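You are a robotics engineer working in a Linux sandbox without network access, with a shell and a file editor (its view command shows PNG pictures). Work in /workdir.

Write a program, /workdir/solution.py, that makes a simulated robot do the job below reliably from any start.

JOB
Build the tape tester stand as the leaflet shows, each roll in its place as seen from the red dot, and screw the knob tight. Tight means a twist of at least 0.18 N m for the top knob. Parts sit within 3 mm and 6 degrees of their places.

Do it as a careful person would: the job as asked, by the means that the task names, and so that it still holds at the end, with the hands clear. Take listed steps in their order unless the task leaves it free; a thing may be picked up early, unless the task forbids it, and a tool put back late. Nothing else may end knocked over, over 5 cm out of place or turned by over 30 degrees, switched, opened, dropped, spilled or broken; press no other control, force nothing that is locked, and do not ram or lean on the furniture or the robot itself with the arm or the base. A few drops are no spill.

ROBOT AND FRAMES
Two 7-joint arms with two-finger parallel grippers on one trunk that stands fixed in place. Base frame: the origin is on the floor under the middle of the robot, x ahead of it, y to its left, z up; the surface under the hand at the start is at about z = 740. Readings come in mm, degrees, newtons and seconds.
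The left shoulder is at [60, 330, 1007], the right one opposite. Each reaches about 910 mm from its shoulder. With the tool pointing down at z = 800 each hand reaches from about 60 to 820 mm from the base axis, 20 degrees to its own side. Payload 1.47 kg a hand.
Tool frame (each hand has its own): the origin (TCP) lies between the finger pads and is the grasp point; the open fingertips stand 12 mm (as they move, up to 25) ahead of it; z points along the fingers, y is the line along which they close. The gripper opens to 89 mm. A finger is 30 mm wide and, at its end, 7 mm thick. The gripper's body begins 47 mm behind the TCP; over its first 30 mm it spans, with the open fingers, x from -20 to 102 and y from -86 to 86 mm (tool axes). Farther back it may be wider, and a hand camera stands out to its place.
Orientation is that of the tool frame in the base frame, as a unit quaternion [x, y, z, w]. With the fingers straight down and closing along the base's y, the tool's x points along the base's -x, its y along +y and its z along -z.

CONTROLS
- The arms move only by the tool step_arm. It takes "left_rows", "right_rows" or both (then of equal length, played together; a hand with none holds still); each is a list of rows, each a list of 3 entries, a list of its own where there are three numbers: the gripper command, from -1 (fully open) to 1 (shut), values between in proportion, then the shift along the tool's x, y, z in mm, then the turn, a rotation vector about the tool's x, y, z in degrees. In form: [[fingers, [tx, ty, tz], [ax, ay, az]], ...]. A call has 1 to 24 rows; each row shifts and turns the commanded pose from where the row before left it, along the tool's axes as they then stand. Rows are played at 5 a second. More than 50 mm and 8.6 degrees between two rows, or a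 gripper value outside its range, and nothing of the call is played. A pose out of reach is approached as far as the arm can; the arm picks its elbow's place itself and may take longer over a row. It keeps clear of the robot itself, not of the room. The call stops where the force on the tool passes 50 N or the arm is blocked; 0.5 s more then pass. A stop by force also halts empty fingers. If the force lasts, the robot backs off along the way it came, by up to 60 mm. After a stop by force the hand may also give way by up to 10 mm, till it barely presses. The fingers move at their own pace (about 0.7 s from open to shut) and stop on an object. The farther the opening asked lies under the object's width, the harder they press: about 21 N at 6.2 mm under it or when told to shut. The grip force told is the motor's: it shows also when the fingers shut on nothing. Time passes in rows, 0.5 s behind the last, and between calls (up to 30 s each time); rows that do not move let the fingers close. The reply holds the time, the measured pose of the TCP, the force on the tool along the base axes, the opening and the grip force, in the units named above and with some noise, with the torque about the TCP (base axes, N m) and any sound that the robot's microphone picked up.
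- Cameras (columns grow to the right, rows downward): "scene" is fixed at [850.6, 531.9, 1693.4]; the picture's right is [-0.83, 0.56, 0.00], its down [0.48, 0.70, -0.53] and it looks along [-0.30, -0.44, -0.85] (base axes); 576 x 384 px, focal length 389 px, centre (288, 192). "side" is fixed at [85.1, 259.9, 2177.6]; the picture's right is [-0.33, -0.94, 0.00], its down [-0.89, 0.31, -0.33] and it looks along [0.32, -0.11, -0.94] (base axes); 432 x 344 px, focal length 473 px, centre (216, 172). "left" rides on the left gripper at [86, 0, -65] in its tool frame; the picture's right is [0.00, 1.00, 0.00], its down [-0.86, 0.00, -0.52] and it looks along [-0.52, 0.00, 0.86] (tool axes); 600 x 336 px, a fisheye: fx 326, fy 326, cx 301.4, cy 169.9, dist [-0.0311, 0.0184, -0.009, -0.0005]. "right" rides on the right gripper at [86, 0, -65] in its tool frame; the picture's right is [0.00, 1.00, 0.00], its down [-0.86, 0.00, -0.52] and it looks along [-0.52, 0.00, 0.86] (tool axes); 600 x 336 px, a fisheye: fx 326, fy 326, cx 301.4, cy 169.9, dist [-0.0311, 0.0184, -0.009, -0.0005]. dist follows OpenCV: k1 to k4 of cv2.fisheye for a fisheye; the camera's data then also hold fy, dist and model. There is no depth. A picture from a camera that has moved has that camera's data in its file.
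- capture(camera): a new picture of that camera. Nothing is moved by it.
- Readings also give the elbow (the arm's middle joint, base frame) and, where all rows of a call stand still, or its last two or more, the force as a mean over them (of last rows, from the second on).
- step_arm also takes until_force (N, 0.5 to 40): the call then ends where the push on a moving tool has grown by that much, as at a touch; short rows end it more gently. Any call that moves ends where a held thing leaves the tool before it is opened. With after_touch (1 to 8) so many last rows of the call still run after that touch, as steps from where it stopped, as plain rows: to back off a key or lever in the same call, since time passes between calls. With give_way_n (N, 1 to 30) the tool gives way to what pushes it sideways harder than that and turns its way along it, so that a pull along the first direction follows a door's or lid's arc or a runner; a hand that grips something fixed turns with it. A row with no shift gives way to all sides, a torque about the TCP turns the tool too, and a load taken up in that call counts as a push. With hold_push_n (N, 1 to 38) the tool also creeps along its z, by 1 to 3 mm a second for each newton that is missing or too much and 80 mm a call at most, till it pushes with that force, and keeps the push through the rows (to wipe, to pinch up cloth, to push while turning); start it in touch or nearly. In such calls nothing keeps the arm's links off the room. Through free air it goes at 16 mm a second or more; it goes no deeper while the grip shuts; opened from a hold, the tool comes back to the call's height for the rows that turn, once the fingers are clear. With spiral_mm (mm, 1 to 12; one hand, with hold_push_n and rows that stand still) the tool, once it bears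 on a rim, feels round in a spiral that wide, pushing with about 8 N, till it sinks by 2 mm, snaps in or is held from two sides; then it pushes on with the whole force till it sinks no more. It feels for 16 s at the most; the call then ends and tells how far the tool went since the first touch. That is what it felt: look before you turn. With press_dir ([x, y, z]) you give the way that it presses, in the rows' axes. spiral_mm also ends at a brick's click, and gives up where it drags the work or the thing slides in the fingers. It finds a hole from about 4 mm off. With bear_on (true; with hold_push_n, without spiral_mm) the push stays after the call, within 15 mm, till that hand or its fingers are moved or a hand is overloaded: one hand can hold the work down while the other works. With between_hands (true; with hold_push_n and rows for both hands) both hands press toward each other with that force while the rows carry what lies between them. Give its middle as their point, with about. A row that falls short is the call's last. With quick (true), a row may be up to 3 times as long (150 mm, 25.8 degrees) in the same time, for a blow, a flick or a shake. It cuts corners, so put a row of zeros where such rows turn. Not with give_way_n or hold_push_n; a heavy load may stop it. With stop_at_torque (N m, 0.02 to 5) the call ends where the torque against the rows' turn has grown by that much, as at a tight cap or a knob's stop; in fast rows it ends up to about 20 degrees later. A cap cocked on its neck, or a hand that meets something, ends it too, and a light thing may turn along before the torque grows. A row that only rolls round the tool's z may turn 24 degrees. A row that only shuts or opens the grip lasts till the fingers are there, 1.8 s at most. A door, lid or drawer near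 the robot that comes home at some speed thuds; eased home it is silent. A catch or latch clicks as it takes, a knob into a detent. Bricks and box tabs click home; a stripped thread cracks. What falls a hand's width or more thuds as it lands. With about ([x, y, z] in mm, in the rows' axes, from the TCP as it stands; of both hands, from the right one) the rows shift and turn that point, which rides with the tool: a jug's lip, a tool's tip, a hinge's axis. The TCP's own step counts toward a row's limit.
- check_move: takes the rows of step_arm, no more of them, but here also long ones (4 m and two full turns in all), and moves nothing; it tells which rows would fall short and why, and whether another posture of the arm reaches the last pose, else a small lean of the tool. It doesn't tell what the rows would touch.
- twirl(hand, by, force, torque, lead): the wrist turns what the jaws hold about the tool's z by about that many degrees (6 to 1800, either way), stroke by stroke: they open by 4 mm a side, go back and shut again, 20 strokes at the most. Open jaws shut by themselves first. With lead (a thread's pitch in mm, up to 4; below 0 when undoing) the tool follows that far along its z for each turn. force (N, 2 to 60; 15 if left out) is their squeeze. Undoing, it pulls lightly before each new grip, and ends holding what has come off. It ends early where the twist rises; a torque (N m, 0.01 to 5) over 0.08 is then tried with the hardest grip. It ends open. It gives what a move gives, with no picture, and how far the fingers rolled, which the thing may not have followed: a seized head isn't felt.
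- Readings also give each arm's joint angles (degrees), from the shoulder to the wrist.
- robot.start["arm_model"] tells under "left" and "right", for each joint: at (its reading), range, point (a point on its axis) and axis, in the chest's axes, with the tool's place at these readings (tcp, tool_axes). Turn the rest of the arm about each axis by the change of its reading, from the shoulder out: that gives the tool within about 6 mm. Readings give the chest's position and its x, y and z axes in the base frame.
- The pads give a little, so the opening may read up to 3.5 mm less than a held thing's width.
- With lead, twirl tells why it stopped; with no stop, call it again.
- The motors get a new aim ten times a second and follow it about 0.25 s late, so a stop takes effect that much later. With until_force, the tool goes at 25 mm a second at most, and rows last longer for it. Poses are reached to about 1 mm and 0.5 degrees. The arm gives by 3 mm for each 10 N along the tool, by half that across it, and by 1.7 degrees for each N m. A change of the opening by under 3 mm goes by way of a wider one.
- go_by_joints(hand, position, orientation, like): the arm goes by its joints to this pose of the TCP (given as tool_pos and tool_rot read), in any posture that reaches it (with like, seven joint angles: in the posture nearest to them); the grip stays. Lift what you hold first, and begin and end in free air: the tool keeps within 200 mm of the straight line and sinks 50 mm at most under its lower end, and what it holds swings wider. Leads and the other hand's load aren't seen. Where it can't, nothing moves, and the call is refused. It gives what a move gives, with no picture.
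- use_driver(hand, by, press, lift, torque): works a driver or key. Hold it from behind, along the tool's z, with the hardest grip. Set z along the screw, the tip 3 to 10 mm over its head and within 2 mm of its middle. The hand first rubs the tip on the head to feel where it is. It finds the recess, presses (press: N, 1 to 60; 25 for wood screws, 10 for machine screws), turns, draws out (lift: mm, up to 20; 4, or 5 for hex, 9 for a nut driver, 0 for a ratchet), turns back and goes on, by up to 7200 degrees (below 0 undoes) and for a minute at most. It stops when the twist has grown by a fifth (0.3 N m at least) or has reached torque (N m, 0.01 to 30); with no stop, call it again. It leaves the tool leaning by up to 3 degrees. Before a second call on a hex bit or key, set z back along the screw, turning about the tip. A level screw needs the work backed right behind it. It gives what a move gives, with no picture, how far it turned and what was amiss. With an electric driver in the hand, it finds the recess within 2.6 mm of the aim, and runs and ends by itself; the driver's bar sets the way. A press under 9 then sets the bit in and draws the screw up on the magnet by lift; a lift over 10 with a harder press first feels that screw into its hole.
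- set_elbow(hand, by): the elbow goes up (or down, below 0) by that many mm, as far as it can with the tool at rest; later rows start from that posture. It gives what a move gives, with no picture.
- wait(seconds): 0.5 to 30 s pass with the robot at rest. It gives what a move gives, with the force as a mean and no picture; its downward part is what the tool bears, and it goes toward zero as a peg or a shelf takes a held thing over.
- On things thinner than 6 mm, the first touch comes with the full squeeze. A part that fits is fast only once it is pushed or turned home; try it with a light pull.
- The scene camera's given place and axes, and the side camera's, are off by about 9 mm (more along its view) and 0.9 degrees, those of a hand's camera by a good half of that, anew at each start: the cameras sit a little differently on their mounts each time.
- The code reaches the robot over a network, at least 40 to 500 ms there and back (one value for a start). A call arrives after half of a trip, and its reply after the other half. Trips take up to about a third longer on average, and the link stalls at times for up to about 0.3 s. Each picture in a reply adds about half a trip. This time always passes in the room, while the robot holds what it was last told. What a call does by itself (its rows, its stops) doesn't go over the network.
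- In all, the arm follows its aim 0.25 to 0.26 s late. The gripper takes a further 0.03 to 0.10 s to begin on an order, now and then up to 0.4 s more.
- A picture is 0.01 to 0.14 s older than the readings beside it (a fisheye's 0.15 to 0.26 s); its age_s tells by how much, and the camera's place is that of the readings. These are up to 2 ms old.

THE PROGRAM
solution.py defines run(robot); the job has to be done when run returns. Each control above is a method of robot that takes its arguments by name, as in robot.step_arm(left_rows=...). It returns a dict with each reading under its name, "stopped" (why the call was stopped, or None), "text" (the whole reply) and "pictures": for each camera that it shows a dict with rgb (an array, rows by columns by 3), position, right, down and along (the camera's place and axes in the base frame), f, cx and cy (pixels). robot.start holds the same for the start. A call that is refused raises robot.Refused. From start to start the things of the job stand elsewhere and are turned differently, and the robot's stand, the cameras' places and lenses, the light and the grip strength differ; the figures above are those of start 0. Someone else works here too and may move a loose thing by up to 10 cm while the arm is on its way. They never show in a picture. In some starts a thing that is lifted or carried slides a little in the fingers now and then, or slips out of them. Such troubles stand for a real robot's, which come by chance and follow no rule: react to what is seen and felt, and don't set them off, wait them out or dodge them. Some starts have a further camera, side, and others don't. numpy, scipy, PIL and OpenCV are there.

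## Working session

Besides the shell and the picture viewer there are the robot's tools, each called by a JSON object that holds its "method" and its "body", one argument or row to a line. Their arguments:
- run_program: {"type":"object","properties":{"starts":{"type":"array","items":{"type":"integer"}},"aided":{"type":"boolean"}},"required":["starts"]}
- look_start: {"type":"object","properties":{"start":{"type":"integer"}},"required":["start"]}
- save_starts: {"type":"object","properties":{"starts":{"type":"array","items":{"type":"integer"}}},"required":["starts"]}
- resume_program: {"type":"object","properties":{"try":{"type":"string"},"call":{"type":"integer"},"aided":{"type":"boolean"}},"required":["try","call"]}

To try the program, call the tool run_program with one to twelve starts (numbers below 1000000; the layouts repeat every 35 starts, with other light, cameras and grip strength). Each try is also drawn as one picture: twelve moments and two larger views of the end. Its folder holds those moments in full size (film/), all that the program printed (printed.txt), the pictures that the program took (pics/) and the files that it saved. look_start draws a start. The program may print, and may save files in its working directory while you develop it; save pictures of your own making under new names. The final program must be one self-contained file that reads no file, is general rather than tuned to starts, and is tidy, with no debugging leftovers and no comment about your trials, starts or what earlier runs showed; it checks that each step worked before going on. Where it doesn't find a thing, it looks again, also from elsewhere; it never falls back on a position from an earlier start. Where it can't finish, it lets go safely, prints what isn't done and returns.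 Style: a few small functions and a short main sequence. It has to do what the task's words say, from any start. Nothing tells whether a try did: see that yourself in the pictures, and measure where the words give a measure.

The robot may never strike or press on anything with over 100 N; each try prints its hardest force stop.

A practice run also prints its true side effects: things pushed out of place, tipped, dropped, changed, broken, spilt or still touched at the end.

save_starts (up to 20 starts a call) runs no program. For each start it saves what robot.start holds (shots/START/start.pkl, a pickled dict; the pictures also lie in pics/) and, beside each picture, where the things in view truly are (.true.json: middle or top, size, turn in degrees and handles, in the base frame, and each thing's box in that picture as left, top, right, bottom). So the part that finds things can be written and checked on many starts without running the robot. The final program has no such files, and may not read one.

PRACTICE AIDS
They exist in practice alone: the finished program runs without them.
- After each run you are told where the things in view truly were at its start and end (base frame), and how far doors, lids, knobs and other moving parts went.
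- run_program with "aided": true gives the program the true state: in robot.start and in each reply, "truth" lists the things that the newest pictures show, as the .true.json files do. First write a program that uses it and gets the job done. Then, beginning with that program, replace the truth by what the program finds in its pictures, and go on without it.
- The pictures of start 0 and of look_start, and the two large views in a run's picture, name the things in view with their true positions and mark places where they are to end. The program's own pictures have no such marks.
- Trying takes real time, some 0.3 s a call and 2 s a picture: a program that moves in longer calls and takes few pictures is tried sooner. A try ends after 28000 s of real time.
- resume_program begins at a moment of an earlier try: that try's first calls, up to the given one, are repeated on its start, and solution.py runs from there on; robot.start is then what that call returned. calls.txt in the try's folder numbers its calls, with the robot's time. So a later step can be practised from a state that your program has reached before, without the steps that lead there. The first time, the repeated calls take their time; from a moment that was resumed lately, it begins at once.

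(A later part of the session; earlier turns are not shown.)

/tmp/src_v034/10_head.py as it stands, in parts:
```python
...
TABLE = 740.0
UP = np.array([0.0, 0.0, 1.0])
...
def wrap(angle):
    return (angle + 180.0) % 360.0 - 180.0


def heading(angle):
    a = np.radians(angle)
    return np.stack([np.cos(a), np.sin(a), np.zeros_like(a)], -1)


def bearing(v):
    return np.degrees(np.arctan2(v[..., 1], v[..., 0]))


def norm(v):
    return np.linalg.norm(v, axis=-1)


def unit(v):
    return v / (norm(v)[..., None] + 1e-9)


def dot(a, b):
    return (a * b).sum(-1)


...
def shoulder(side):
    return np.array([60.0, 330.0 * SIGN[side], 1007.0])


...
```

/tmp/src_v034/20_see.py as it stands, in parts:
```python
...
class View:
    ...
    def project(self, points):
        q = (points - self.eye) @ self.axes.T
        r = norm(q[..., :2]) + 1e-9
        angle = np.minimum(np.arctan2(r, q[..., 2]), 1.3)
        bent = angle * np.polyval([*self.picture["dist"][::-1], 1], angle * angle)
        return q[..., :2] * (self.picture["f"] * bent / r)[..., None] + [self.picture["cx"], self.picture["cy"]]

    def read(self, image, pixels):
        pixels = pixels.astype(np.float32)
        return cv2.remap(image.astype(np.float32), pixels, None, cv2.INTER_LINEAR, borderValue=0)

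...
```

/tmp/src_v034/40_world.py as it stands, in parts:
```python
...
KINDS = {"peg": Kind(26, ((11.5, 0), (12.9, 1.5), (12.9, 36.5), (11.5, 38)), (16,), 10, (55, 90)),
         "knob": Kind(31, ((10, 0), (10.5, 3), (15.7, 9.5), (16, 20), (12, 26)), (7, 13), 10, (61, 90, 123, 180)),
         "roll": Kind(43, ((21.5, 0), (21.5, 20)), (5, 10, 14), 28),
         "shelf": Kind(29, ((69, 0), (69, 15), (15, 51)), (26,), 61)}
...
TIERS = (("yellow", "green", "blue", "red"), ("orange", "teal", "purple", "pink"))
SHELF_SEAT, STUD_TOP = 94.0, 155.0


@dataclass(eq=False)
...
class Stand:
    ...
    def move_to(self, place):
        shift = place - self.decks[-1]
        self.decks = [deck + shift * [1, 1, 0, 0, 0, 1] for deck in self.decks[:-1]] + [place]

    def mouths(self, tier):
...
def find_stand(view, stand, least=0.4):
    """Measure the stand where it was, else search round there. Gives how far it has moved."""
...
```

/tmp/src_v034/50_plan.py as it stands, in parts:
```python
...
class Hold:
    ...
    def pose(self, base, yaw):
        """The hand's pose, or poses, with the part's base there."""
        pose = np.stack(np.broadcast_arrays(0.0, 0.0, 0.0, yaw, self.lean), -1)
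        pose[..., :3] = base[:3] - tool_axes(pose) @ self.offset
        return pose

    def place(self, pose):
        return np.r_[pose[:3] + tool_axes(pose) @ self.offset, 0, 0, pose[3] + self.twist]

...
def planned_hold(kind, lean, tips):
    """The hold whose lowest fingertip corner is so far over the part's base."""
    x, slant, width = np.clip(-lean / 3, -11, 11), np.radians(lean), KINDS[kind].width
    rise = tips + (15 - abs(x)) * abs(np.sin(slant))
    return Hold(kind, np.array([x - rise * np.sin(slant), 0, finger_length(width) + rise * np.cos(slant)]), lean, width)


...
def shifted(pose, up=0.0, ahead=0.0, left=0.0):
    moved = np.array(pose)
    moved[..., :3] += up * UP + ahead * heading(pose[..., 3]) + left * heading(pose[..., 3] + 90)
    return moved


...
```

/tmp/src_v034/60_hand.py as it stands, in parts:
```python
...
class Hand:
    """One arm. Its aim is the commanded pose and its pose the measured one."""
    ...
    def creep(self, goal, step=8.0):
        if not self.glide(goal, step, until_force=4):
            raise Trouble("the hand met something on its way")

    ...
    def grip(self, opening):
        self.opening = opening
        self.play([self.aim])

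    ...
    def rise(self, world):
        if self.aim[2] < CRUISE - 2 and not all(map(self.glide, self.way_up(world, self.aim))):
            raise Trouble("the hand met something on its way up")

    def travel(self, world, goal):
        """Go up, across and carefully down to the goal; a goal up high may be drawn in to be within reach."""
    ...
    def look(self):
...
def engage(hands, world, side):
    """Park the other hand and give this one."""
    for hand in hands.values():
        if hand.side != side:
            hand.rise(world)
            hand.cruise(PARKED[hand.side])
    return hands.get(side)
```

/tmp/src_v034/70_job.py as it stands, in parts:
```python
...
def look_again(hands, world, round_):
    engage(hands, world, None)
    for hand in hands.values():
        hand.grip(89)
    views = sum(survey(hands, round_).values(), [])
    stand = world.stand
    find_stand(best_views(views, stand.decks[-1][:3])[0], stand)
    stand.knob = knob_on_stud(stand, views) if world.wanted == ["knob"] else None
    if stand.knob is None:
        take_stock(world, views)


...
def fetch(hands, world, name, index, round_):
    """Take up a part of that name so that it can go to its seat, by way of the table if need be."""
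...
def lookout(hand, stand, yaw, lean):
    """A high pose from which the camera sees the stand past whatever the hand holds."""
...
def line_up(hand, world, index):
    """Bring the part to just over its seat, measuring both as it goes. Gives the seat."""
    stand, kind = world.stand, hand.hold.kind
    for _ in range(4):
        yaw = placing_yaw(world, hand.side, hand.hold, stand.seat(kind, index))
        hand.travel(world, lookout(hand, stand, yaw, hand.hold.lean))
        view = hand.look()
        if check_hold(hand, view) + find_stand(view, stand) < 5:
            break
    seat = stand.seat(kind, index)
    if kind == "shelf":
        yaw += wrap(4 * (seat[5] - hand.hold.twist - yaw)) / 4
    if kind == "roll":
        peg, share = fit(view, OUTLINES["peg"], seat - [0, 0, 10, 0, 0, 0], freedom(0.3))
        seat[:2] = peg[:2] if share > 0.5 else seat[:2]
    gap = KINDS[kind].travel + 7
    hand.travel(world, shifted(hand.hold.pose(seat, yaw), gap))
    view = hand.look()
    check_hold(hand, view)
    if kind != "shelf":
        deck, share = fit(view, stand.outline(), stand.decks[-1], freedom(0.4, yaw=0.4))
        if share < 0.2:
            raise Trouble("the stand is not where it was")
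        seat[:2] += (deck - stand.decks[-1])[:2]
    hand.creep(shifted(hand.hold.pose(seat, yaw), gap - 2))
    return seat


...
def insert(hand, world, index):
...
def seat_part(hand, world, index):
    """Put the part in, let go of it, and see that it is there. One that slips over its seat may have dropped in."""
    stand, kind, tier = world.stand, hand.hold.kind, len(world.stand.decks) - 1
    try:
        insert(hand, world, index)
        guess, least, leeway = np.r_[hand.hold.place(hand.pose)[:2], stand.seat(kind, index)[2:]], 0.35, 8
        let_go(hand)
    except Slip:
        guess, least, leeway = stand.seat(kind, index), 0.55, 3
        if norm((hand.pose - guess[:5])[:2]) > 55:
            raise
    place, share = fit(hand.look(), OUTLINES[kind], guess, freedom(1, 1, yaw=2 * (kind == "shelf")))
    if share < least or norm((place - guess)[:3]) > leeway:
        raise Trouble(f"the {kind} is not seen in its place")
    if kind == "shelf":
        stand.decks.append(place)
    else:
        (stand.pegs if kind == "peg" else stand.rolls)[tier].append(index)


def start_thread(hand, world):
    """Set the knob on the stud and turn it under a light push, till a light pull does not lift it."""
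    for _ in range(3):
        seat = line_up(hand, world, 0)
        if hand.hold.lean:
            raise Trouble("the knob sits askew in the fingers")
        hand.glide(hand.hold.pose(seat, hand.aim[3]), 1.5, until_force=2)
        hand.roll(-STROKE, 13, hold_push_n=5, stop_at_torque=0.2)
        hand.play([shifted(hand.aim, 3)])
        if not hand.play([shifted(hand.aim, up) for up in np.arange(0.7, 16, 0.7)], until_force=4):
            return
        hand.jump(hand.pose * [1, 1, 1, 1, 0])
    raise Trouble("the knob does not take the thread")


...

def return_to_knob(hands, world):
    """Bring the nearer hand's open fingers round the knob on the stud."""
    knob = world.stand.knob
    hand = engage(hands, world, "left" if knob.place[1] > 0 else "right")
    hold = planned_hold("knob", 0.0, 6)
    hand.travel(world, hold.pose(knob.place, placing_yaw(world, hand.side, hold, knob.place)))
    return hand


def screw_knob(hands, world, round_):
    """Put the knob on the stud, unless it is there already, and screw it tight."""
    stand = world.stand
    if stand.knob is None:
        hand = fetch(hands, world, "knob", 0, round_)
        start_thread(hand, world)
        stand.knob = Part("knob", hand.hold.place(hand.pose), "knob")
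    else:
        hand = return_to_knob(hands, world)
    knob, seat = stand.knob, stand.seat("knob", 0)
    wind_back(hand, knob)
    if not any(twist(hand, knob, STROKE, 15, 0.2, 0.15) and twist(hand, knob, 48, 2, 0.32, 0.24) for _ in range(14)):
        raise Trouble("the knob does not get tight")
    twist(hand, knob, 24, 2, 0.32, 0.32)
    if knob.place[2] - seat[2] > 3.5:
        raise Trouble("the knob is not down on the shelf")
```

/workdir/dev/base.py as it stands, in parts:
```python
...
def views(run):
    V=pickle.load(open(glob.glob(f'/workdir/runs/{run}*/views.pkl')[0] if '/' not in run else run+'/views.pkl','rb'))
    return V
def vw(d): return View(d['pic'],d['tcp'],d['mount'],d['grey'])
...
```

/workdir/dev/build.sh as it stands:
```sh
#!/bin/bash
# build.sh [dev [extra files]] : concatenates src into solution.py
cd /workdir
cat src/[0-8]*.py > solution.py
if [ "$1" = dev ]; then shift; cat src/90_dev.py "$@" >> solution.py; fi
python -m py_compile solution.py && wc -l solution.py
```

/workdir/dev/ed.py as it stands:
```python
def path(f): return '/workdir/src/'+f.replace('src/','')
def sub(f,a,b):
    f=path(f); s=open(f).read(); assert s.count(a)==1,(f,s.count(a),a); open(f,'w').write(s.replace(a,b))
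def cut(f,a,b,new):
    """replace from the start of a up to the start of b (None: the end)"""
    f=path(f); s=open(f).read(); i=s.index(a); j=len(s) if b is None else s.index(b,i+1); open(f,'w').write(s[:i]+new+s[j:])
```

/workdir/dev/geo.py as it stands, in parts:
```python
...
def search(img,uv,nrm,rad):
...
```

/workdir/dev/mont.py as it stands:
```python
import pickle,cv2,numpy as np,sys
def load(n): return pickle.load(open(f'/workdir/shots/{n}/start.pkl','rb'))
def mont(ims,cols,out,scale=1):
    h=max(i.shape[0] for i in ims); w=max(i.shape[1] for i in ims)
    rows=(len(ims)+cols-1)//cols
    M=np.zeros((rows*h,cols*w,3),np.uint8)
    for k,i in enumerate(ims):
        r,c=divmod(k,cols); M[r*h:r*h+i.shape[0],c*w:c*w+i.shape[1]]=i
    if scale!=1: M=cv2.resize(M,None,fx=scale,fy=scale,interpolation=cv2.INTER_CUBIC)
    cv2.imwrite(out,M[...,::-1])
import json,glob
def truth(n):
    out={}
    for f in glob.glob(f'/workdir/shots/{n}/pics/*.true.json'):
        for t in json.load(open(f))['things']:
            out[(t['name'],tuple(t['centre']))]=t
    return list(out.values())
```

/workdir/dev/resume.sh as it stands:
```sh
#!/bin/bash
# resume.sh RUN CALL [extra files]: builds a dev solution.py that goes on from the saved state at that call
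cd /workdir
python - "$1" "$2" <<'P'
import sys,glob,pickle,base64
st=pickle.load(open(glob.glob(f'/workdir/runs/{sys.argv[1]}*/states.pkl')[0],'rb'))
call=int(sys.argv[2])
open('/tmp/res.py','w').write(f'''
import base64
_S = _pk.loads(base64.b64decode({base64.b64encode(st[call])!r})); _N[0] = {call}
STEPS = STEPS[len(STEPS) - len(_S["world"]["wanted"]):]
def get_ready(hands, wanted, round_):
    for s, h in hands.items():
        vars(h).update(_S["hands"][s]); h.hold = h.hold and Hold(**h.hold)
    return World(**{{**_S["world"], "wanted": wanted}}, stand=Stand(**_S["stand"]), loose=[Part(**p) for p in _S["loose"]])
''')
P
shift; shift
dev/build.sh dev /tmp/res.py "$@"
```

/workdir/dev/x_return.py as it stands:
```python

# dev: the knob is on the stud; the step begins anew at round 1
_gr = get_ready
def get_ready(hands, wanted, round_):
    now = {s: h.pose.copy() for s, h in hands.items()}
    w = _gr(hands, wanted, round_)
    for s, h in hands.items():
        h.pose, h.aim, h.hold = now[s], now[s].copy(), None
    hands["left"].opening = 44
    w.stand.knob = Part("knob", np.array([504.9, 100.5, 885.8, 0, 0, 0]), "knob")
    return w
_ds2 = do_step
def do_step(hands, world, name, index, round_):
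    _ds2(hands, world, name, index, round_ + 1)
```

```bash
cd /workdir && cat > /tmp/s.py <<'E'
import re,glob,numpy as np
np.set_printoptions(suppress=True,precision=2,linewidth=200)
def vec(s): return np.array([float(x) for x in s.split()])
R=[]
for f in sorted(glob.glob('runs/028*/log.txt')+glob.glob('runs/030*/log.txt')+glob.glob('runs/034*/log.txt')):
    L=open(f).read().split('\n'); step=''
    for i,l in enumerate(L):
        if l.startswith('STEP'): step=l.split()[1]
        if "{'until_force': 6}" in l and "{'until_force': 4}" in L[i-1]:
            prev=[k for k in range(i-1,i-12,-1) if L[k].startswith('#') and "until_force': 4" in L[k]]
            if len(prev)<2: continue
            e=lambda k: vec(re.search(r' e \[([^\]]*)\]',L[k]).group(1))
            q=[float(L[k].split()[-1]) for k in range(prev[1],prev[0]) if 'check_hold' in L[k]]
            nxt=L[i+1:i+6]; n=0
            for x in nxt:
                if "until_force': 6" in x or 'spiral' in x: n+=1
                else: break
            kind=step if step in('peg','shelf') else 'roll'
            R.append((kind,e(prev[1])[:2],e(prev[0])[:2],e(i)[:2],n,q,f.split('/')[1],i))
for kind in('peg','roll','shelf'):
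    r=[x for x in R if x[0]==kind]; A,B,C=(np.array([x[k] for x in r]) for k in(1,2,3)); n=np.array([x[4] for x in r])
    print(kind,len(r),'std A',A.std(0),'B',B.std(0),'C',C.std(0),'B-A',(B-A).std(0),'C-B',(C-B).std(0),'retry',np.bincount(n))
    for lo,hi in((0,.5),(.5,1),(1,1.5),(1.5,9)):
        m=(np.linalg.norm(B,axis=1)>=lo)&(np.linalg.norm(B,axis=1)<hi); print('   |B|',lo,m.sum(),'second',(n[m]>0).sum(),'spiral',(n[m]>1).sum())
for x in R:
    if len(x[5])==2 and x[5][0]>=.6 and x[5][1]-x[5][0]>.15: print(x[0],x[2],x[4],x[5],x[6],x[7])
E
python /tmp/s.py
```

```text
peg 283 std A [0.64 0.75] B [0.59 0.71] C [0.42 0.52] B-A [0.53 0.51] C-B [0.57 0.61] retry [245  15   0  20   3]
   |B| 0 80 second 6 spiral 4
   |B| 0.5 128 second 11 spiral 6
   |B| 1 48 second 10 spiral 6
   |B| 1.5 27 second 11 spiral 7
roll 280 std A [0.61 0.68] B [0.59 0.63] C [0.54 0.66] B-A [0.5 0.5] C-B [0.68 0.71] retry [280]
   |B| 0 81 second 0 spiral 0
   |B| 0.5 132 second 0 spiral 0
   |B| 1 48 second 0 spiral 0
   |B| 1.5 19 second 0 spiral 0
shelf 35 std A [0.51 0.56] B [0.54 0.52] C [0.37 0.51] B-A [0.53 0.45] C-B [0.67 0.57] retry [ 0 28  0  7]
   |B| 0 14 second 14 spiral 2
   |B| 0.5 16 second 16 spiral 5
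   |B| 1 4 second 4 spiral 0
   |B| 1.5 1 second 1 spiral 0
peg [ 0.1 -0.4] 0 [0.71, 0.96] 028_start14 109
peg [0.1 0.2] 3 [0.68, 0.89] 028_start14 140
peg [-0.3  0.4] 0 [0.7, 0.9] 028_start18 109
roll [-0.2 -0.2] 0 [0.66, 0.83] 028_start21 638
peg [-0.   0.6] 0 [0.74, 0.93] 030_start33 142
peg [-0.3  0.9] 0 [0.71, 0.89] 030_start39 245
roll [1.  0.4] 0 [0.63, 0.81] 034_start44 570
peg [0.2 1.1] 0 [0.71, 1.0] 034_start45 109
peg [-0.9  0.3] 0 [0.76, 0.93] 034_start52 392
peg [ 0.  -0.7] 0 [0.63, 0.96] 034_start53 109
peg [ 0.7 -0. ] 4 [0.67, 1.0] 034_start54 123
```

```bash
cd /workdir && ls -t view | head -30; cat > /tmp/l.py <<'E'
exec(open('/workdir/dev/base.py').read())
run='034_start52'
st=pickle.load(open(f'runs/{run}/states.pkl','rb')); w=pickle.loads(st[min(st)])['world']
V=views(run); last={d['side']:d['mount'] for d in V}
lf,back=w['leaflet'],w['back']
u,v=np.meshgrid(np.arange(215,-215,-0.3),np.arange(305,-5,-0.3))
sl=np.radians(61)
P=lf+u[...,None]*heading(back+90)+v[...,None]*(np.cos(sl)*heading(back)+np.sin(sl)*UP)
tot=0;W=1e-9
for d in V[:6]+[x for x in V[6:] if x['pose'][2]>960][:60]:
    d['mount']=last[d['side']]; x=vw(d); px=x.project(P)
    n=-np.sin(sl)*heading(back)+np.cos(sl)*UP
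    q=(P-x.eye)@x.axes.T
    wt=(np.clip(dot(unit(x.eye-P),n),0,1)/(norm(x.eye-P)/300)**2)**6*x.read(x.clear,px)*(q[...,2]>0.4*norm(q))
    tot=tot+wt[...,None]*x.read(x.rgb,px); W=W+wt[...,None]
im=tot/W; im=np.clip(im/np.percentile(im,90)*240,0,255).astype(np.uint8)
cv2.imwrite('view/a.png',im[...,::-1])
E
python /tmp/l.py
```

```text
a.png
s.png
roll.png
shelf.png
knob.png
peg.png
b.png
c12.png
s12.png
c6.png
s6.png
c2.png
s2.png
c1.png
s1.png
c.png
```

View /workdir/view/a.png

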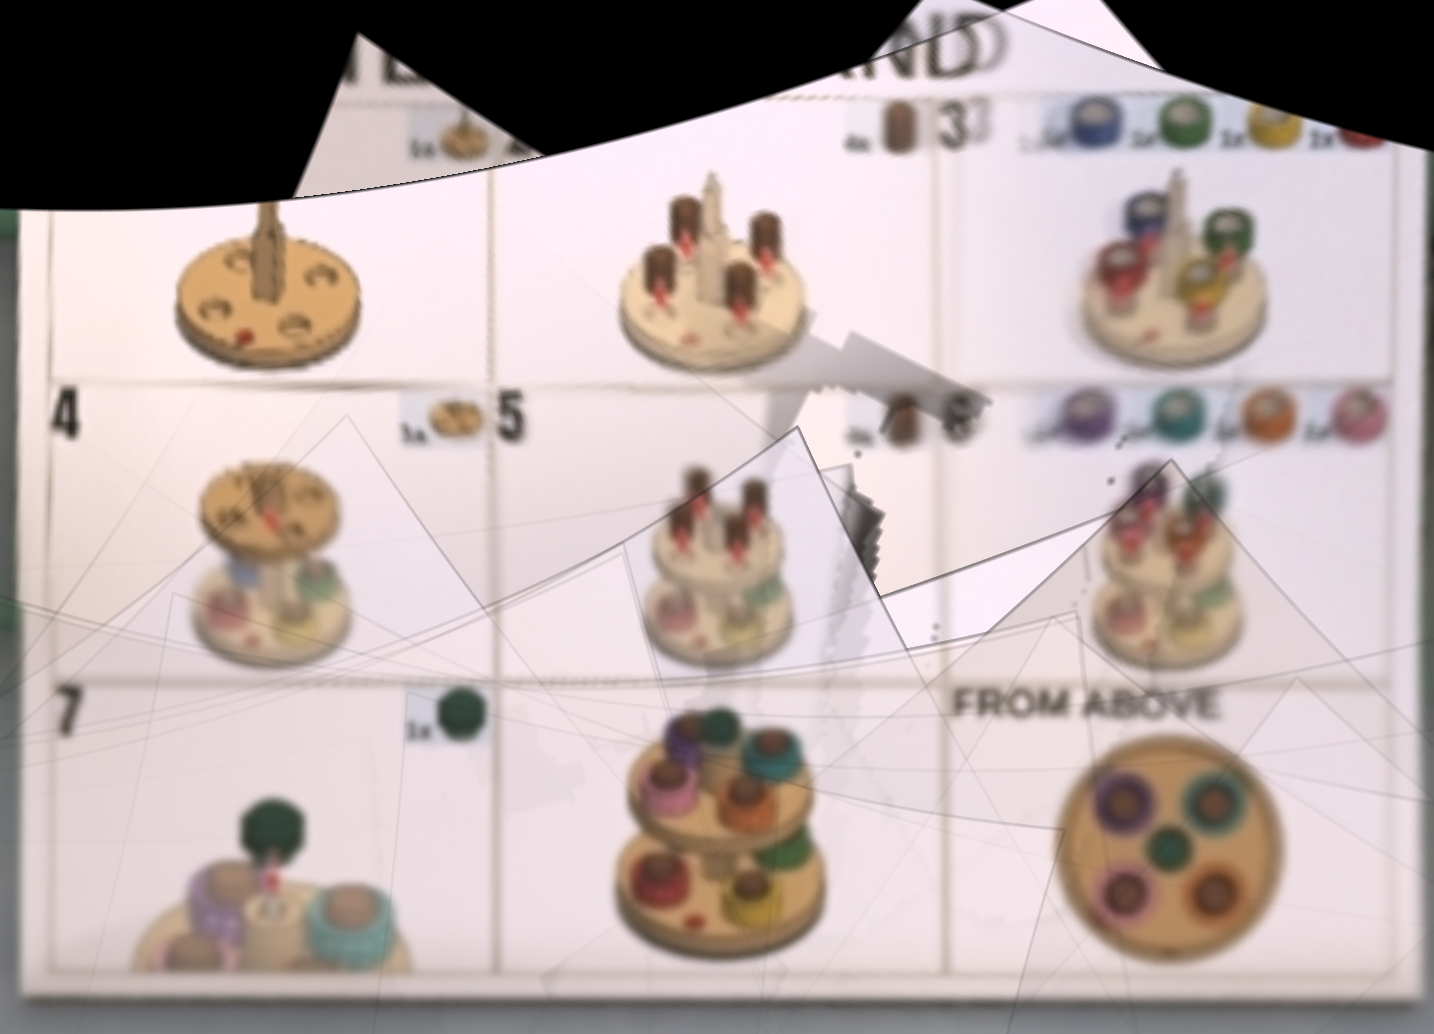

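```bash
cd /workdir && cat > /tmp/y.py <<'E'
import re,glob,numpy as np
for f in sorted(glob.glob('runs/028*/log.txt')+glob.glob('runs/030*/log.txt')+glob.glob('runs/034*/log.txt')):
    out=[];foot=None;step=''
    for l in open(f):
        if l.startswith('STEP'): step=l.split()[1]
        m=re.match(r'\s+fit v\d+ (find_stand|seat_part) \[([^\]]*)\].* q ([\d.]+)',l)
        if m and float(m.group(3))>.4:
            p=[float(x) for x in m.group(2).split()]
            if m.group(1)=='find_stand' and p[2]<750: foot=p[5]
            elif abs(p[2]-834)<3 and (m.group(1)=='find_stand' or step=='shelf'): out.append('%.1f'%((p[5]-foot+45)%90-45))
        if 'spiral_mm' in l and (out or step=='shelf'): out.append('S')
    print(f.split('/')[1],' '.join(out))
E
python /tmp/y.py
```

```text
028_start12 0.4 0.3 1.2 1.5 0.4 -1.3 -1.3 -0.6 -0.5 -0.6
028_start14 S 0.0 0.0 0.4 0.0 0.2 0.7 0.6 0.1 0.0 0.1
028_start18 0.0 0.1 0.2 0.2 0.3 -0.4 -0.8 -0.5 0.1 0.2 -0.2
028_start19 -1.1 -1.2 -1.2 -1.0 -0.2 -0.4 -0.5 -0.5 -0.4 -0.2 0.1
028_start20 -0.1 -0.1 0.0 0.2 -0.7 -0.3 0.1 -0.3 -0.2 -0.4
028_start21 0.2 0.2 -0.3 -0.2 0.0 1.2 1.3 1.2 1.5 0.7
028_start22 -0.2 -0.1 0.2 1.3 0.8 0.9 1.1 0.9 0.3 0.7
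028_start28 0.2 0.0 1.3 S 1.3 0.2 0.4 1.0 0.7 1.0 0.7
028_start29 
028_start3 0.1 0.0 0.0 0.6 -0.2 -0.4 -0.4 -0.2 -0.3 0.0
028_start30 S 0.1 0.1 0.0 0.0 -0.4 -1.3 -1.0 0.1 0.1 -0.3
028_start31 0.0 0.0 0.7 1.2 -0.2 -0.3 0.6 0.1 0.3 0.3
030_start32 -0.1 0.0 -0.2 0.0 -0.2 -0.4 -0.1 0.0 0.2 0.0
030_start33 0.0 0.1 0.4 1.0 0.6 0.1 0.3 0.5 0.1 -0.1
030_start34 S -0.1 -0.1 0.8 1.1 0.5 0.3 0.6 0.3 0.2 0.3
030_start35 S -1.1 -1.2 -0.1 0.1 -0.2 -1.0 -0.9 -0.9 -1.0 -1.2
030_start36 -0.1 -0.1 -0.6 -1.6 -1.5 -2.0 -0.8 -0.3 -0.2 -0.8 -0.8
030_start37 -0.3 -0.2 0.2 0.5 0.3 -0.2 -0.1 -0.3 -0.1 -0.2
030_start38 0.4 0.3 0.3 1.7 1.3 1.3 1.5 1.5 0.7 1.4
030_start39 0.2 0.2 0.2 -0.4 -0.3 0.7 0.4 0.4 0.7 0.4 0.1 0.4
030_start40 -0.2 0.0 -0.2 -1.2 -1.0 -0.8 -0.9 -1.0 -0.6 -0.6
030_start41 0.0 0.0 0.6 0.4 0.7 0.9 0.8 0.6 0.4 0.6 0.5 -0.4
030_start42 0.0 0.0 0.5 0.9 0.1 -0.4 0.2 0.4 0.3 -0.1 0.0 -0.1 -0.2
030_start43 S 3.3 3.3 3.0 2.2 2.9 1.7 1.1 1.5 1.7 1.6
034_start44 0.3 0.1 -0.3 0.1 0.1 S -3.9 -3.9 -3.6 -3.5 -3.2 -3.6 -3.2
034_start45 0.1 0.1 0.4 0.4 -0.3 0.4 0.7 0.8 0.8 0.7
034_start46 0.1 0.2 0.1 0.2 0.3 -0.2 -0.3 0.3 0.2 -0.2 -0.1
034_start47 0.1 0.1 0.5 0.9 0.3 0.4 0.5 0.5 0.8 0.4
034_start48 -0.1 0.0 0.4 1.5 0.9 0.0 -0.1 -0.3 -0.3 -0.7
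034_start49 -0.3 -0.1 -0.1 -1.1 -1.6 -0.1 -0.4 -0.1 -0.5 -0.4 -0.3
034_start50 S 0.9 0.7 0.4 0.0 0.6 0.8 0.1 0.5 0.6 1.1
034_start51 -0.3 -0.2 -0.1 -0.1 -0.8 -1.1 -1.1 -0.8 -0.7 -0.9
034_start52 0.0 0.0 0.0 0.5 0.6 0.3 0.3 0.3 0.4 0.5
034_start53 0.0 0.1 -0.5 -0.4 -0.6 -1.5 -1.3 -0.7 -0.5 -0.4
034_start54 S -2.0 -1.9 -1.0 -2.1 -1.6 -1.4 -1.5 -1.2 -1.3 -1.4
034_start55 0.0 -0.2 0.5 S 2.6 2.0 S 2.6 3.3 3.4 3.3 3.2
```

```bash
cd /workdir && python - <<'E'
import sys; sys.path.insert(0,'dev')
from ed import *
sub('40_world.py','''        shift = place - self.decks[-1]
        self.decks = [deck + shift * [1, 1, 0, 0, 0, 1] for deck in self.decks[:-1]] + [place]
''','''        self.decks = [np.r_[place[:2], deck[2:]] for deck in self.decks[:-1]] + [place]
''')
sub('40_world.py','SHELF_SEAT, STUD_TOP = 94.0, 155.0\n','SHELF_SEAT, STUD_TOP = 94.0, 155.0\nSHELF_PLAY = 3.0  # how far the shelf can turn either way on the square post\n')
cut('70_job.py','def return_to_knob','def screw_knob','')
sub('70_job.py','''def start_thread(hand, world):''','''def reach_round(hands, world, kind, place, tips):
    """Bring the nearer hand's open fingers round a part on the post."""
    hand = engage(hands, world, "left" if place[1] > 0 else "right")
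    hand.rise(world)
    hand.grip(KINDS[kind].width + 13)
    hand.travel(world, planned_hold(kind, 0.0, tips).pose(place, bearing(place[:3] - shoulder(hand.side))))
    return hand


def square_shelf(hands, world):
    """If the work on the shelf has turned it, turn it on to the end of its play and back to the middle."""
    foot, shelf = world.stand.decks
    skew = wrap(4 * (shelf[5] - foot[5])) / 4
    if abs(skew) > SHELF_PLAY / 2:
        hand, play = reach_round(hands, world, "shelf", shelf, 45), np.sign(skew) * SHELF_PLAY
        hand.grip(0)
        hand.roll(2 * play, 1)
        hand.roll(-play, 1)
        hand.grip(KINDS["shelf"].width + 13)
        shelf[5] += play


def start_thread(hand, world):''')
sub('70_job.py','''    if stand.knob is None:
        hand = fetch(''','''    if not round_:
        square_shelf(hands, world)
    if stand.knob is None:
        hand = fetch(''')
sub('70_job.py','hand = return_to_knob(hands, world)','hand = reach_round(hands, world, "knob", stand.knob.place, 6)')
sub('70_job.py','''    hand.creep(shifted(hand.hold.pose(seat, yaw), gap - 2))
''','''    lag = (hand.pose - hand.aim) * [0.7, 0.7, 0, 0, 0]
    hand.creep(shifted(hand.hold.pose(seat, yaw), gap - 2) - lag)
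''')
E
grep "^STEP knob" runs/034_start44/log.txt runs/034_start55/log.txt
cat > dev/x_square.py <<'E'

# dev: true yaw of foot and shelf around the squaring
_sq = square_shelf
def square_shelf(hands, world):
    world.stand.decks[0][5] = world.stand.decks[1][5] + 3.5
    robot = hands["left"].robot
    def tell(tag):
        t = robot.capture(camera="scene").get("truth")
        t = t if isinstance(t, list) else [x for v in t.values() for x in (v if isinstance(v, list) else [v])]
        print(tag, [str(x)[:150] for x in t if "foot" in str(x) or "shelf" in str(x)])
    _roll = Hand.roll
    def roll(self, *a, **k):
        r = _roll(self, *a, **k); tell("rolled %.1f" % self.pose[3]); return r
    Hand.roll = roll
    tell("before"); _sq(hands, world); tell("after"); Hand.roll = _roll
E
```

```text
runs/034_start44/log.txt:STEP knob 0 round 0 call 539
runs/034_start55/log.txt:STEP knob 0 round 0 call 545
```

```bash
cd /workdir && dev/resume.sh 034_start44 539 dev/x_square.py
```

```text
1547 solution.py
```

{"method": "resume_program", "body": {
  "try": "034_start44",
  "call": 539,
  "aided": true
}}

```text
start 44: the program ran to its end; ended at 1212 s after 117 calls; force stops 0; side effects: none; picture: runs/035_start44/film.png
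truly, at the start (base frame, mm): tester stand foot middle [417.0, 107.0, 817.0], turned -178.0 degrees; wooden peg middle [584.0, 425.0, 763.0], turned -120.0 degrees; red tester roll middle [588.0, 131.0, 750.0], turned -130.0 degrees; wooden peg middle [695.0, 537.0, 759.0], turned 179.0 degrees; yellow tester roll middle [593.0, -161.0, 754.0], turned 178.0 degrees; wooden peg middle [722.0, 477.0, 759.0], turned 18.0 degrees; green tester roll middle [625.0, 33.0, 750.0], turned -9.0 degrees; wooden peg middle [725.0, 113.0, 759.0], turned 152.0 degrees; blue tester roll middle [560.0, -84.0, 754.0], turned 155.0 degrees; round shelf middle [708.0, 236.0, 765.0], turned -91.0 degrees; wooden peg middle [543.0, 498.0, 759.0], turned 155.0 degrees; pink tester roll middle [390.0, -192.0, 750.0], turned 8.0 degrees; wooden peg middle [514.0, 295.0, 759.0], turned -93.0 degrees; orange tester roll middle [689.0, -198.0, 754.0], turned -39.0 degrees; wooden peg middle [693.0, 347.0, 763.0], turned 100.0 degrees; teal tester roll middle [544.0, 44.0, 750.0], turned 45.0 degrees
truly, at the end (base frame, mm): tester stand foot middle [418.0, 108.0, 817.0], turned -178.0 degrees; wooden peg middle [381.0, 142.0, 773.0], turned 100.0 degrees; red tester roll middle [453.0, 144.0, 774.0], turned -152.0 degrees; wooden peg middle [455.0, 74.0, 773.0], turned -71.0 degrees; yellow tester roll middle [381.0, 141.0, 774.0], turned 161.0 degrees; wooden peg middle [449.0, 139.0, 858.0], turned 136.0 degrees; green tester roll middle [385.0, 71.0, 774.0], turned 71.0 degrees; wooden peg middle [384.0, 71.0, 773.0], turned -157.0 degrees; blue tester roll middle [455.0, 75.0, 774.0], turned -105.0 degrees; round shelf middle [418.0, 108.0, 859.0], turned -90.0 degrees; wooden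 peg middle [387.0, 139.0, 858.0], turned 14.0 degrees; pink tester roll middle [449.0, 140.0, 859.0], turned -30.0 degrees; wooden peg middle [387.0, 77.0, 858.0], turned -115.0 degrees; orange tester roll middle [387.0, 138.0, 859.0], turned -87.0 degrees; wooden peg middle [449.0, 77.0, 858.0], turned 141.0 degrees; teal tester roll middle [387.0, 78.0, 859.0], turned 55.0 degrees
r roll', 'centre': [386.0, 77.0, 859.0], 'size': [43.0, 43.0, 20.0], 'yaw': 55.0, 'tilt': 0, 'foot_top_z': [849.0, 869.0]}"]
after ["{'name': 'tester stand foot', 'centre': [417.0, 107.0, 817.0], 'size': [156.0, 156.0, 155.0], 'yaw': -178.0, 'tilt': 0, 'foot_top_z': [740.0, 895.0]}", "{'name': 'wooden peg', 'centre': [380.0, 141.0, 773.0], 'size': [26.0, 26.0, 38.0], 'yaw': 100.0, 'tilt': 0, 'foot_top_z': [754.0, 792.0]}", "{'name': 'red tester roll', 'centre': [452.0, 142.0, 774.0], 'size': [43.0, 43.0, 20.0], 'yaw': -152.0, 'tilt': 0, 'foot_top_z': [764.0, 784.0]}", "{'name': 'wooden peg', 'centre': [454.0, 72.0, 773.0], 'size': [26.0, 26.0, 38.0], 'yaw': -72.0, 'tilt': 0, 'foot_top_z': [754.0, 792.0]}", "{'name': 'yellow tester roll', 'centre': [381.0, 140.0, 774.0], 'size': [43.0, 43.0, 20.0], 'yaw': 160.0, 'tilt': 0, 'foot_top_z': [764.0, 784.0]}", "{'name': 'wooden peg', 'centre': [448.0, 137.0, 858.0], 'size': [26.0, 26.0, 38.0], 'yaw': 136.0, 'tilt': 0, 'foot_top_z': [839.0, 877.0]}", "{'name': 'green tester roll', 'centre': [384.0, 70.0, 774.0], 'size': [43.0, 43.0, 20.0], 'yaw': 71.0, 'tilt': 0, 'foot_top_z': [764.0, 784.0]}", "{'name': 'wooden peg', 'centre': [383.0, 70.0, 773.0], 'size': [26.0, 26.0, 38.0], 'yaw': -157.0, 'tilt': 0, 'foot_top_z': [754.0, 792.0]}", "{'name': 'blue tester roll', 'centre': [454.0, 73.0, 774.0], 'size': [43.0, 43.0, 20.0], 'yaw': -105.0, 'tilt': 0, 'foot_top_z':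 [764.0, 784.0]}", "{'name': 'round shelf', 'centre': [418.0, 107.0, 859.0], 'size': [135.0, 135.0, 51.0], 'yaw': -90.0, 'tilt': 0, 'foot_top_z': [834.0, 885.0]}", "{'name': 'wooden peg', 'centre': [386.0, 137.0, 858.0], 'size': [26.0, 26.0, 38.0], 'yaw': 14.0, 'tilt': 0, 'foot_top_z': [839.0, 877.0]}", "{'name': 'pink tester roll', 'centre': [449.0, 138.0, 859.0], 'size': [43.0, 43.0, 20.0], 'yaw': -31.0, 'tilt': 0, 'foot_top_z': [849.0, 869.0]}", "{'name': 'wooden peg', 'centre': [387.0, 76.0, 858.0], 'size': [26.0, 26.0, 38.0], 'yaw': -115.0, 'tilt': 0, 'foot_top_z': [839.0, 877.0]}", "{'name': 'orange tester roll', 'centre': [386.0, 137.0, 859.0], 'size': [43.0, 43.0, 20.0], 'yaw': -87.0, 'tilt': 0, 'foot_top_z': [849.0, 869.0]}", "{'name': 'wooden peg', 'centre': [448.0, 75.0, 858.0], 'size': [26.0, 26.0, 38.0], 'yaw': 140.0, 'tilt': 0, 'foot_top_z': [839.0, 877.0]}", "{'name': 'teal tester roll', 'centre': [386.0, 77.0, 859.0], 'size': [43.0, 43.0, 20.0], 'yaw': 55.0, 'tilt': 0, 'foot_top_z': [849.0, 869.0]}"]
The stand is built and the knob is tight.
```

```bash
cd /workdir; python - <<'E'
import re
for l in open('runs/035_start44/printed.txt'):
    print(l[:14], re.findall(r"'(tester stand foot|round shelf)', 'centre': (\[[^\]]*\]), 'size': \[[^\]]*\], 'yaw': ([-\d.]+)", l))
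E
sed -n 2,16p runs/035_start44/log.txt | cut -c1-170; grep find_stand runs/035_start44/log.txt
```

```text
before ["{'nam [('tester stand foot', '[417.0, 107.0, 817.0]', '-178.0'), ('round shelf', '[417.0, 107.0, 859.0]', '-91.0')]
rolled -37.4 [ [('tester stand foot', '[417.0, 107.0, 817.0]', '-178.0'), ('round shelf', '[417.0, 107.0, 859.0]', '-93.0')]
rolled -35.2 [ [('tester stand foot', '[417.0, 107.0, 817.0]', '-178.0'), ('round shelf', '[418.0, 107.0, 860.0]', '-90.0')]
after ["{'name [('tester stand foot', '[417.0, 107.0, 817.0]', '-178.0'), ('round shelf', '[418.0, 107.0, 859.0]', '-90.0')]
The stand is b []
#540 1013.7 r step  at [448.6 136.7 984.4  50.   12.2] e [ 0.4 -0.2 -0.6] w 52.7/0.1 F [-0.6, 0.5, 0.0]  
#541 1015.3 r go_b  at [ 414.1  -97.1 1067.9   33.2    6.4] e [-0. -0.  0.] w 52.7/0.0 F [0.5, 0.8, 0.2]  
#542 1016.8 r go_b  at [ 380.2 -330.4 1150.2   -0.     0.3] e [-0. -0.  0.] w 52.7/0.0 F [0.4, -0.2, 0.0]  
#543 1018.6 l step  at [ 349.5  599.9 1100.3   -0.3   -0.1] e [-0.5 -0.1  0.3] w 41.9/0.1 F [-0.6, 0.4, -0.3]  
#544 1020.3 l go_b  at [ 383.3  352.8 1042.4  -17.2   -0. ] e [ 0. -0. -0.] w 41.9/0.0 F [-0.5, -0.2, 0.4]  
#545 1022.7 l go_b  at [416.8 108.2 985.1 -31.9  -0. ] e [ 0. -0. -0.] w 41.9/0.1 F [0.7, 0.4, -1.0]  
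#546 1027.4 l step {'until_force': 4} at [416.1 106.7 903.5 -31.9  -0. ] e [-0.9 -0.3 -0.2] w 41.9/0.0 F [-1.3, 0.3, -0.1]  
#547 1028.5 l step  at [416.2 107.1 903.4 -31.9   0. ] e [-0.8  0.1 -0.3] w 30.0/22.5 F [0.1, 0.9, -0.3]  
#548 1030.4 l step  at [417.  107.  903.5 -37.4  -0.1] e [ 0.   0.  -0.2] w 30.0/23.1 F [0.0, 0.6, 0.2]  
#549 1031.9 l step  at [417.2 106.7 903.5 -35.2  -0.2] e [ 0.2 -0.3 -0.2] w 30.0/22.6 F [-1.9, 1.2, 1.4]  
#550 1033.2 l step  at [417.3 106.7 903.6 -35.2  -0.2] e [ 0.3 -0.3 -0.1] w 42.2/0.0 F [-0.1, 0.1, 0.0]  
#551 1035.5 l step  at [417.4 108.3 985.8 -35.2  -0.2] e [0.4 1.3 0.8] w 42.2/0.0 F [-0.2, 0.0, -0.2]  
#552 1036.5 l step  at [417.4 108.3 985.6 -35.2  -0.2] e [0.4 1.3 0.6] w 49.1/0.0 F [0.0, 0.1, 0.0]  
#553 1039.1 l go_b  at [676.9  58.5 985.2 -19.8  -0.2] e [ 0. -0.  0.] w 49.1/0.1 F [-0.4, 0.0, -0.5]  
#554 1046.6 l step {'until_force': 4} at [705.5  45.1 815.4 -19.8  -0.2] e [ 1.4 -0.7 -1.2] w 49.1/0.2 F [0.5, -0.3, 0.0]  
   fit v2 find_stand [417.  106.7 834.    0.    0.   89.8] d [ 0.05 -0.33  0.    0.    0.    4.51] q 0.63
   fit v3 find_stand [417.  106.7 834.    0.    0.   89.8] d [ 0.03 -0.02  0.    0.    0.    0.07] q 0.64
```

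```bash
cd /workdir && python - <<'E'
import sys; sys.path.insert(0,'dev')
from ed import *
sub('40_world.py','SHELF_PLAY = 3.0  # how far the shelf can turn either way on the square post\n','')
cut('70_job.py','def square_shelf','def start_thread','''def square_shelf(hands, world):
    """The shelf has some play on the post. If the work on it has turned it, turn it back."""
    stand = world.stand
    for _ in range(3):
        foot, shelf = stand.decks
        if not 1.3 < abs(foot[5] - shelf[5]) < 6:
            return
        hand = reach_round(hands, world, "shelf", shelf, 45)
        hand.grip(0)
        hand.roll(foot[5] - shelf[5], 1)
        hand.grip(KINDS["shelf"].width + 13)
        hand.travel(world, lookout(hand, stand, hand.aim[3], 0.0))
        find_stand(hand.look(), stand)


''')
sub('70_job.py','        stand.decks.append(place)\n','        stand.decks = [np.r_[place[:2], TABLE, place[3:]], place]\n')
E
cat > dev/x_square.py <<'E'

# dev: true yaw of foot and shelf around the squaring
_sq = square_shelf
def square_shelf(hands, world):
    world.stand.decks[0][5] = world.stand.decks[1][5] + 3.5
    robot = hands["left"].robot
    def tell(tag):
        t = robot.capture(camera="scene").get("truth")
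        print(tag, [(x["centre"], x["yaw"]) for x in t if x["name"] in ("tester stand foot", "round shelf")])
    tell("before"); _sq(hands, world); tell("after")
E
dev/resume.sh 034_start44 539 dev/x_square.py
```

```text
1543 solution.py
```

{"method": "resume_program", "body": {
  "try": "034_start44",
  "call": 539,
  "aided": true
}}

```text
start 44: the program ran to its end; ended at 1211 s after 114 calls; force stops 0; side effects: none; picture: runs/036_start44/film.png
truly, at the start (base frame, mm): tester stand foot middle [417.0, 107.0, 817.0], turned -178.0 degrees; wooden peg middle [584.0, 425.0, 763.0], turned -120.0 degrees; red tester roll middle [588.0, 131.0, 750.0], turned -130.0 degrees; wooden peg middle [695.0, 537.0, 759.0], turned 179.0 degrees; yellow tester roll middle [593.0, -161.0, 754.0], turned 178.0 degrees; wooden peg middle [722.0, 477.0, 759.0], turned 18.0 degrees; green tester roll middle [625.0, 33.0, 750.0], turned -9.0 degrees; wooden peg middle [725.0, 113.0, 759.0], turned 152.0 degrees; blue tester roll middle [560.0, -84.0, 754.0], turned 155.0 degrees; round shelf middle [708.0, 236.0, 765.0], turned -91.0 degrees; wooden peg middle [543.0, 498.0, 759.0], turned 155.0 degrees; pink tester roll middle [390.0, -192.0, 750.0], turned 8.0 degrees; wooden peg middle [514.0, 295.0, 759.0], turned -93.0 degrees; orange tester roll middle [689.0, -198.0, 754.0], turned -39.0 degrees; wooden peg middle [693.0, 347.0, 763.0], turned 100.0 degrees; teal tester roll middle [544.0, 44.0, 750.0], turned 45.0 degrees
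truly, at the end (base frame, mm): tester stand foot middle [417.0, 107.0, 817.0], turned -178.0 degrees; red tester roll middle [452.0, 143.0, 774.0], turned -152.0 degrees; wooden peg middle [454.0, 73.0, 773.0], turned -72.0 degrees; yellow tester roll middle [380.0, 141.0, 774.0], turned 160.0 degrees; wooden peg middle [446.0, 139.0, 858.0], turned 138.0 degrees; green tester roll middle [384.0, 71.0, 774.0], turned 71.0 degrees; wooden peg middle [383.0, 70.0, 773.0], turned -157.0 degrees; blue tester roll middle [454.0, 74.0, 774.0], turned -105.0 degrees; round shelf middle [417.0, 107.0, 859.0], turned -88.0 degrees; wooden peg middle [385.0, 137.0, 858.0], turned 16.0 degrees; pink tester roll middle [446.0, 140.0, 859.0], turned -28.0 degrees; wooden peg middle [387.0, 75.0, 858.0], turned -113.0 degrees; orange tester roll middle [385.0, 136.0, 859.0], turned -84.0 degrees; wooden peg middle [449.0, 77.0, 858.0], turned 143.0 degrees; teal tester roll middle [387.0, 76.0, 859.0], turned 57.0 degrees; wooden peg middle [452.0, 144.0, 773.0], turned -166.0 degrees
before [([417.0, 107.0, 817.0], -178.0), ([417.0, 107.0, 859.0], -91.0)]
after [([417.0, 107.0, 817.0], -178.0), ([417.0, 107.0, 859.0], -88.0)]
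The stand is built and the knob is tight.
```

```bash
cd /workdir; dev/resume.sh 030_start36 563 dev/x_return.py
```

```text
1547 solution.py
```

{"method": "resume_program", "body": {
  "try": "030_start36",
  "call": 661
}}

```text
start 36: the program ran to its end; ended at 1185 s after 60 calls; force stops 0; side effects: none; picture: runs/037_start36/film.png
truly, at the start (base frame, mm): tester stand foot middle [504.0, 101.0, 817.0], turned 10.0 degrees; wooden peg middle [395.0, 281.0, 759.0], turned 174.0 degrees; red tester roll middle [346.0, -186.0, 750.0], turned 29.0 degrees; wooden peg middle [661.0, 432.0, 763.0], turned -124.0 degrees; yellow tester roll middle [759.0, 99.0, 750.0], turned 108.0 degrees; wooden peg middle [592.0, 311.0, 759.0], turned 43.0 degrees; green tester roll middle [555.0, 237.0, 750.0], turned -157.0 degrees; wooden peg middle [891.0, 440.0, 759.0], turned -72.0 degrees; blue tester roll middle [839.0, -145.0, 750.0], turned -59.0 degrees; round shelf middle [695.0, 229.0, 765.0], turned -91.0 degrees; wooden peg middle [459.0, 379.0, 759.0], turned -172.0 degrees; pink tester roll middle [624.0, -52.0, 754.0], turned -16.0 degrees; wooden peg middle [595.0, 543.0, 759.0], turned 20.0 degrees; orange tester roll middle [533.0, -304.0, 750.0], turned -110.0 degrees; wooden peg middle [696.0, 120.0, 759.0], turned 98.0 degrees; teal tester roll middle [560.0, -61.0, 754.0], turned -90.0 degrees
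truly, at the end (base frame, mm): tester stand foot middle [505.0, 101.0, 817.0], turned 9.0 degrees; wooden peg middle [475.0, 59.0, 773.0], turned -107.0 degrees; red tester roll middle [475.0, 59.0, 774.0], turned 40.0 degrees; wooden peg middle [534.0, 142.0, 773.0], turned 95.0 degrees; yellow tester roll middle [546.0, 72.0, 774.0], turned -113.0 degrees; wooden peg middle [470.0, 127.0, 858.0], turned -17.0 degrees; green tester roll middle [534.0, 141.0, 774.0], turned 172.0 degrees; wooden peg middle [480.0, 66.0, 858.0], turned -11.0 degrees; blue tester roll middle [464.0, 132.0, 774.0], turned -69.0 degrees; round shelf middle [505.0, 101.0, 859.0], turned -171.0 degrees; wooden peg middle [541.0, 76.0, 858.0], turned 107.0 degrees; pink tester roll middle [480.0, 67.0, 859.0], turned -46.0 degrees; wooden peg middle [463.0, 131.0, 773.0], turned -41.0 degrees; orange tester roll middle [541.0, 77.0, 859.0], turned -82.0 degrees; wooden peg middle [546.0, 72.0, 773.0], turned -123.0 degrees; teal tester roll middle [531.0, 138.0, 859.0], turned -180.0 degrees
The stand is built and the knob is tight.
```

```bash
cd /workdir && dev/build.sh && rm -rf /tmp/src_v038 && cp -r src /tmp/src_v038 && cp solution.py /tmp/final_v038.py && md5sum solution.py && python - <<'E'
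import ast,re
s=open('solution.py').read(); t=ast.parse(s)
names=[n.name for n in ast.walk(t) if isinstance(n,(ast.FunctionDef,ast.ClassDef))]
names+=[x.id for n in t.body if isinstance(n,ast.Assign) for tg in n.targets for x in ast.walk(tg) if isinstance(x,ast.Name)]
names+=[a.asname or a.name for n in t.body if isinstance(n,(ast.Import,ast.ImportFrom)) for a in n.names]
print('unused:',[n for n in names if len(re.findall(r'\b'+n+r'\b',s))<2])
print('longest functions:',sorted([(n.end_lineno-n.lineno+1,n.name) for n in ast.walk(t) if isinstance(n,ast.FunctionDef)])[-5:])
print('widest line',max(map(len,s.split('\n'))))
E
grep -nE "open\(|pickle|truth|print\(|\btrial|earlier|debug" solution.py; grep -n "#" solution.py | cut -c1-130
```

```text
1471 solution.py
4e04e26be448e866a1fa2f6ae031cf9c  solution.py
unused: ['run', 'map_coordinates']
longest functions: [(22, 'signs_of_things'), (24, 'find_parts'), (27, 'line_up'), (28, 'pick'), (29, 'posture')]
widest line 135
631:    def trial(tilt, way):
636:    upright = trial(0, 0)
637:    tipped = max((trial(*rest) for rest in product(KINDS[part.kind].rests, range(0, 360, 12))), key=lambda t: t[0])
1437:            print(f"Setback: {trouble}.")
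1465:        print("The stand is built and the knob is tight.")
1467:        print("Not done:", ", ".join(wanted))
36:# ---------------------------------------------------------------- geometry
115:# ------------------------------------------------------------------ seeing
243:# --------------------------------------------------------------- measuring
244:# A thing's place is [x, y, z, tilt about x, tilt about y, yaw] of the middle of its
245:# base. Its outline has a row for each edge point: the point, the outward direction,
246:# the colour that grows outward (none: any change), the range of viewing slopes
247:# (outward over upward) from which it shows, and the direction of the edge.
416:# --------------------------------------------------------------- the table
420:    width: float      # where the fingers take it
421:    profile: tuple    # radius and height along its side
422:    tips: tuple       # heights of the fingertips over its base, the best first
423:    travel: float     # how far it goes down from the first touch to its seat
424:    rests: tuple = ()  # tilts at which it may come to rest after a fall
442:# Hue and saturation of the tapes, and each tier's rolls anticlockwise from the red dot.
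545:    back: float = 0.0         # the way in which the leaflet leans
730:# ---------------------------------------------------------------- planning
934:# ------------------------------------------------------------------ moving
1064:# ------------------------------------------------------- looking the table over
1067:# Turn from the arm's direction, lean, height, and the shift ahead and to the left of the post.
1149:# ------------------------------------------------------- taking and placing
1422:# ----------------------------------------------------------------- the job
```

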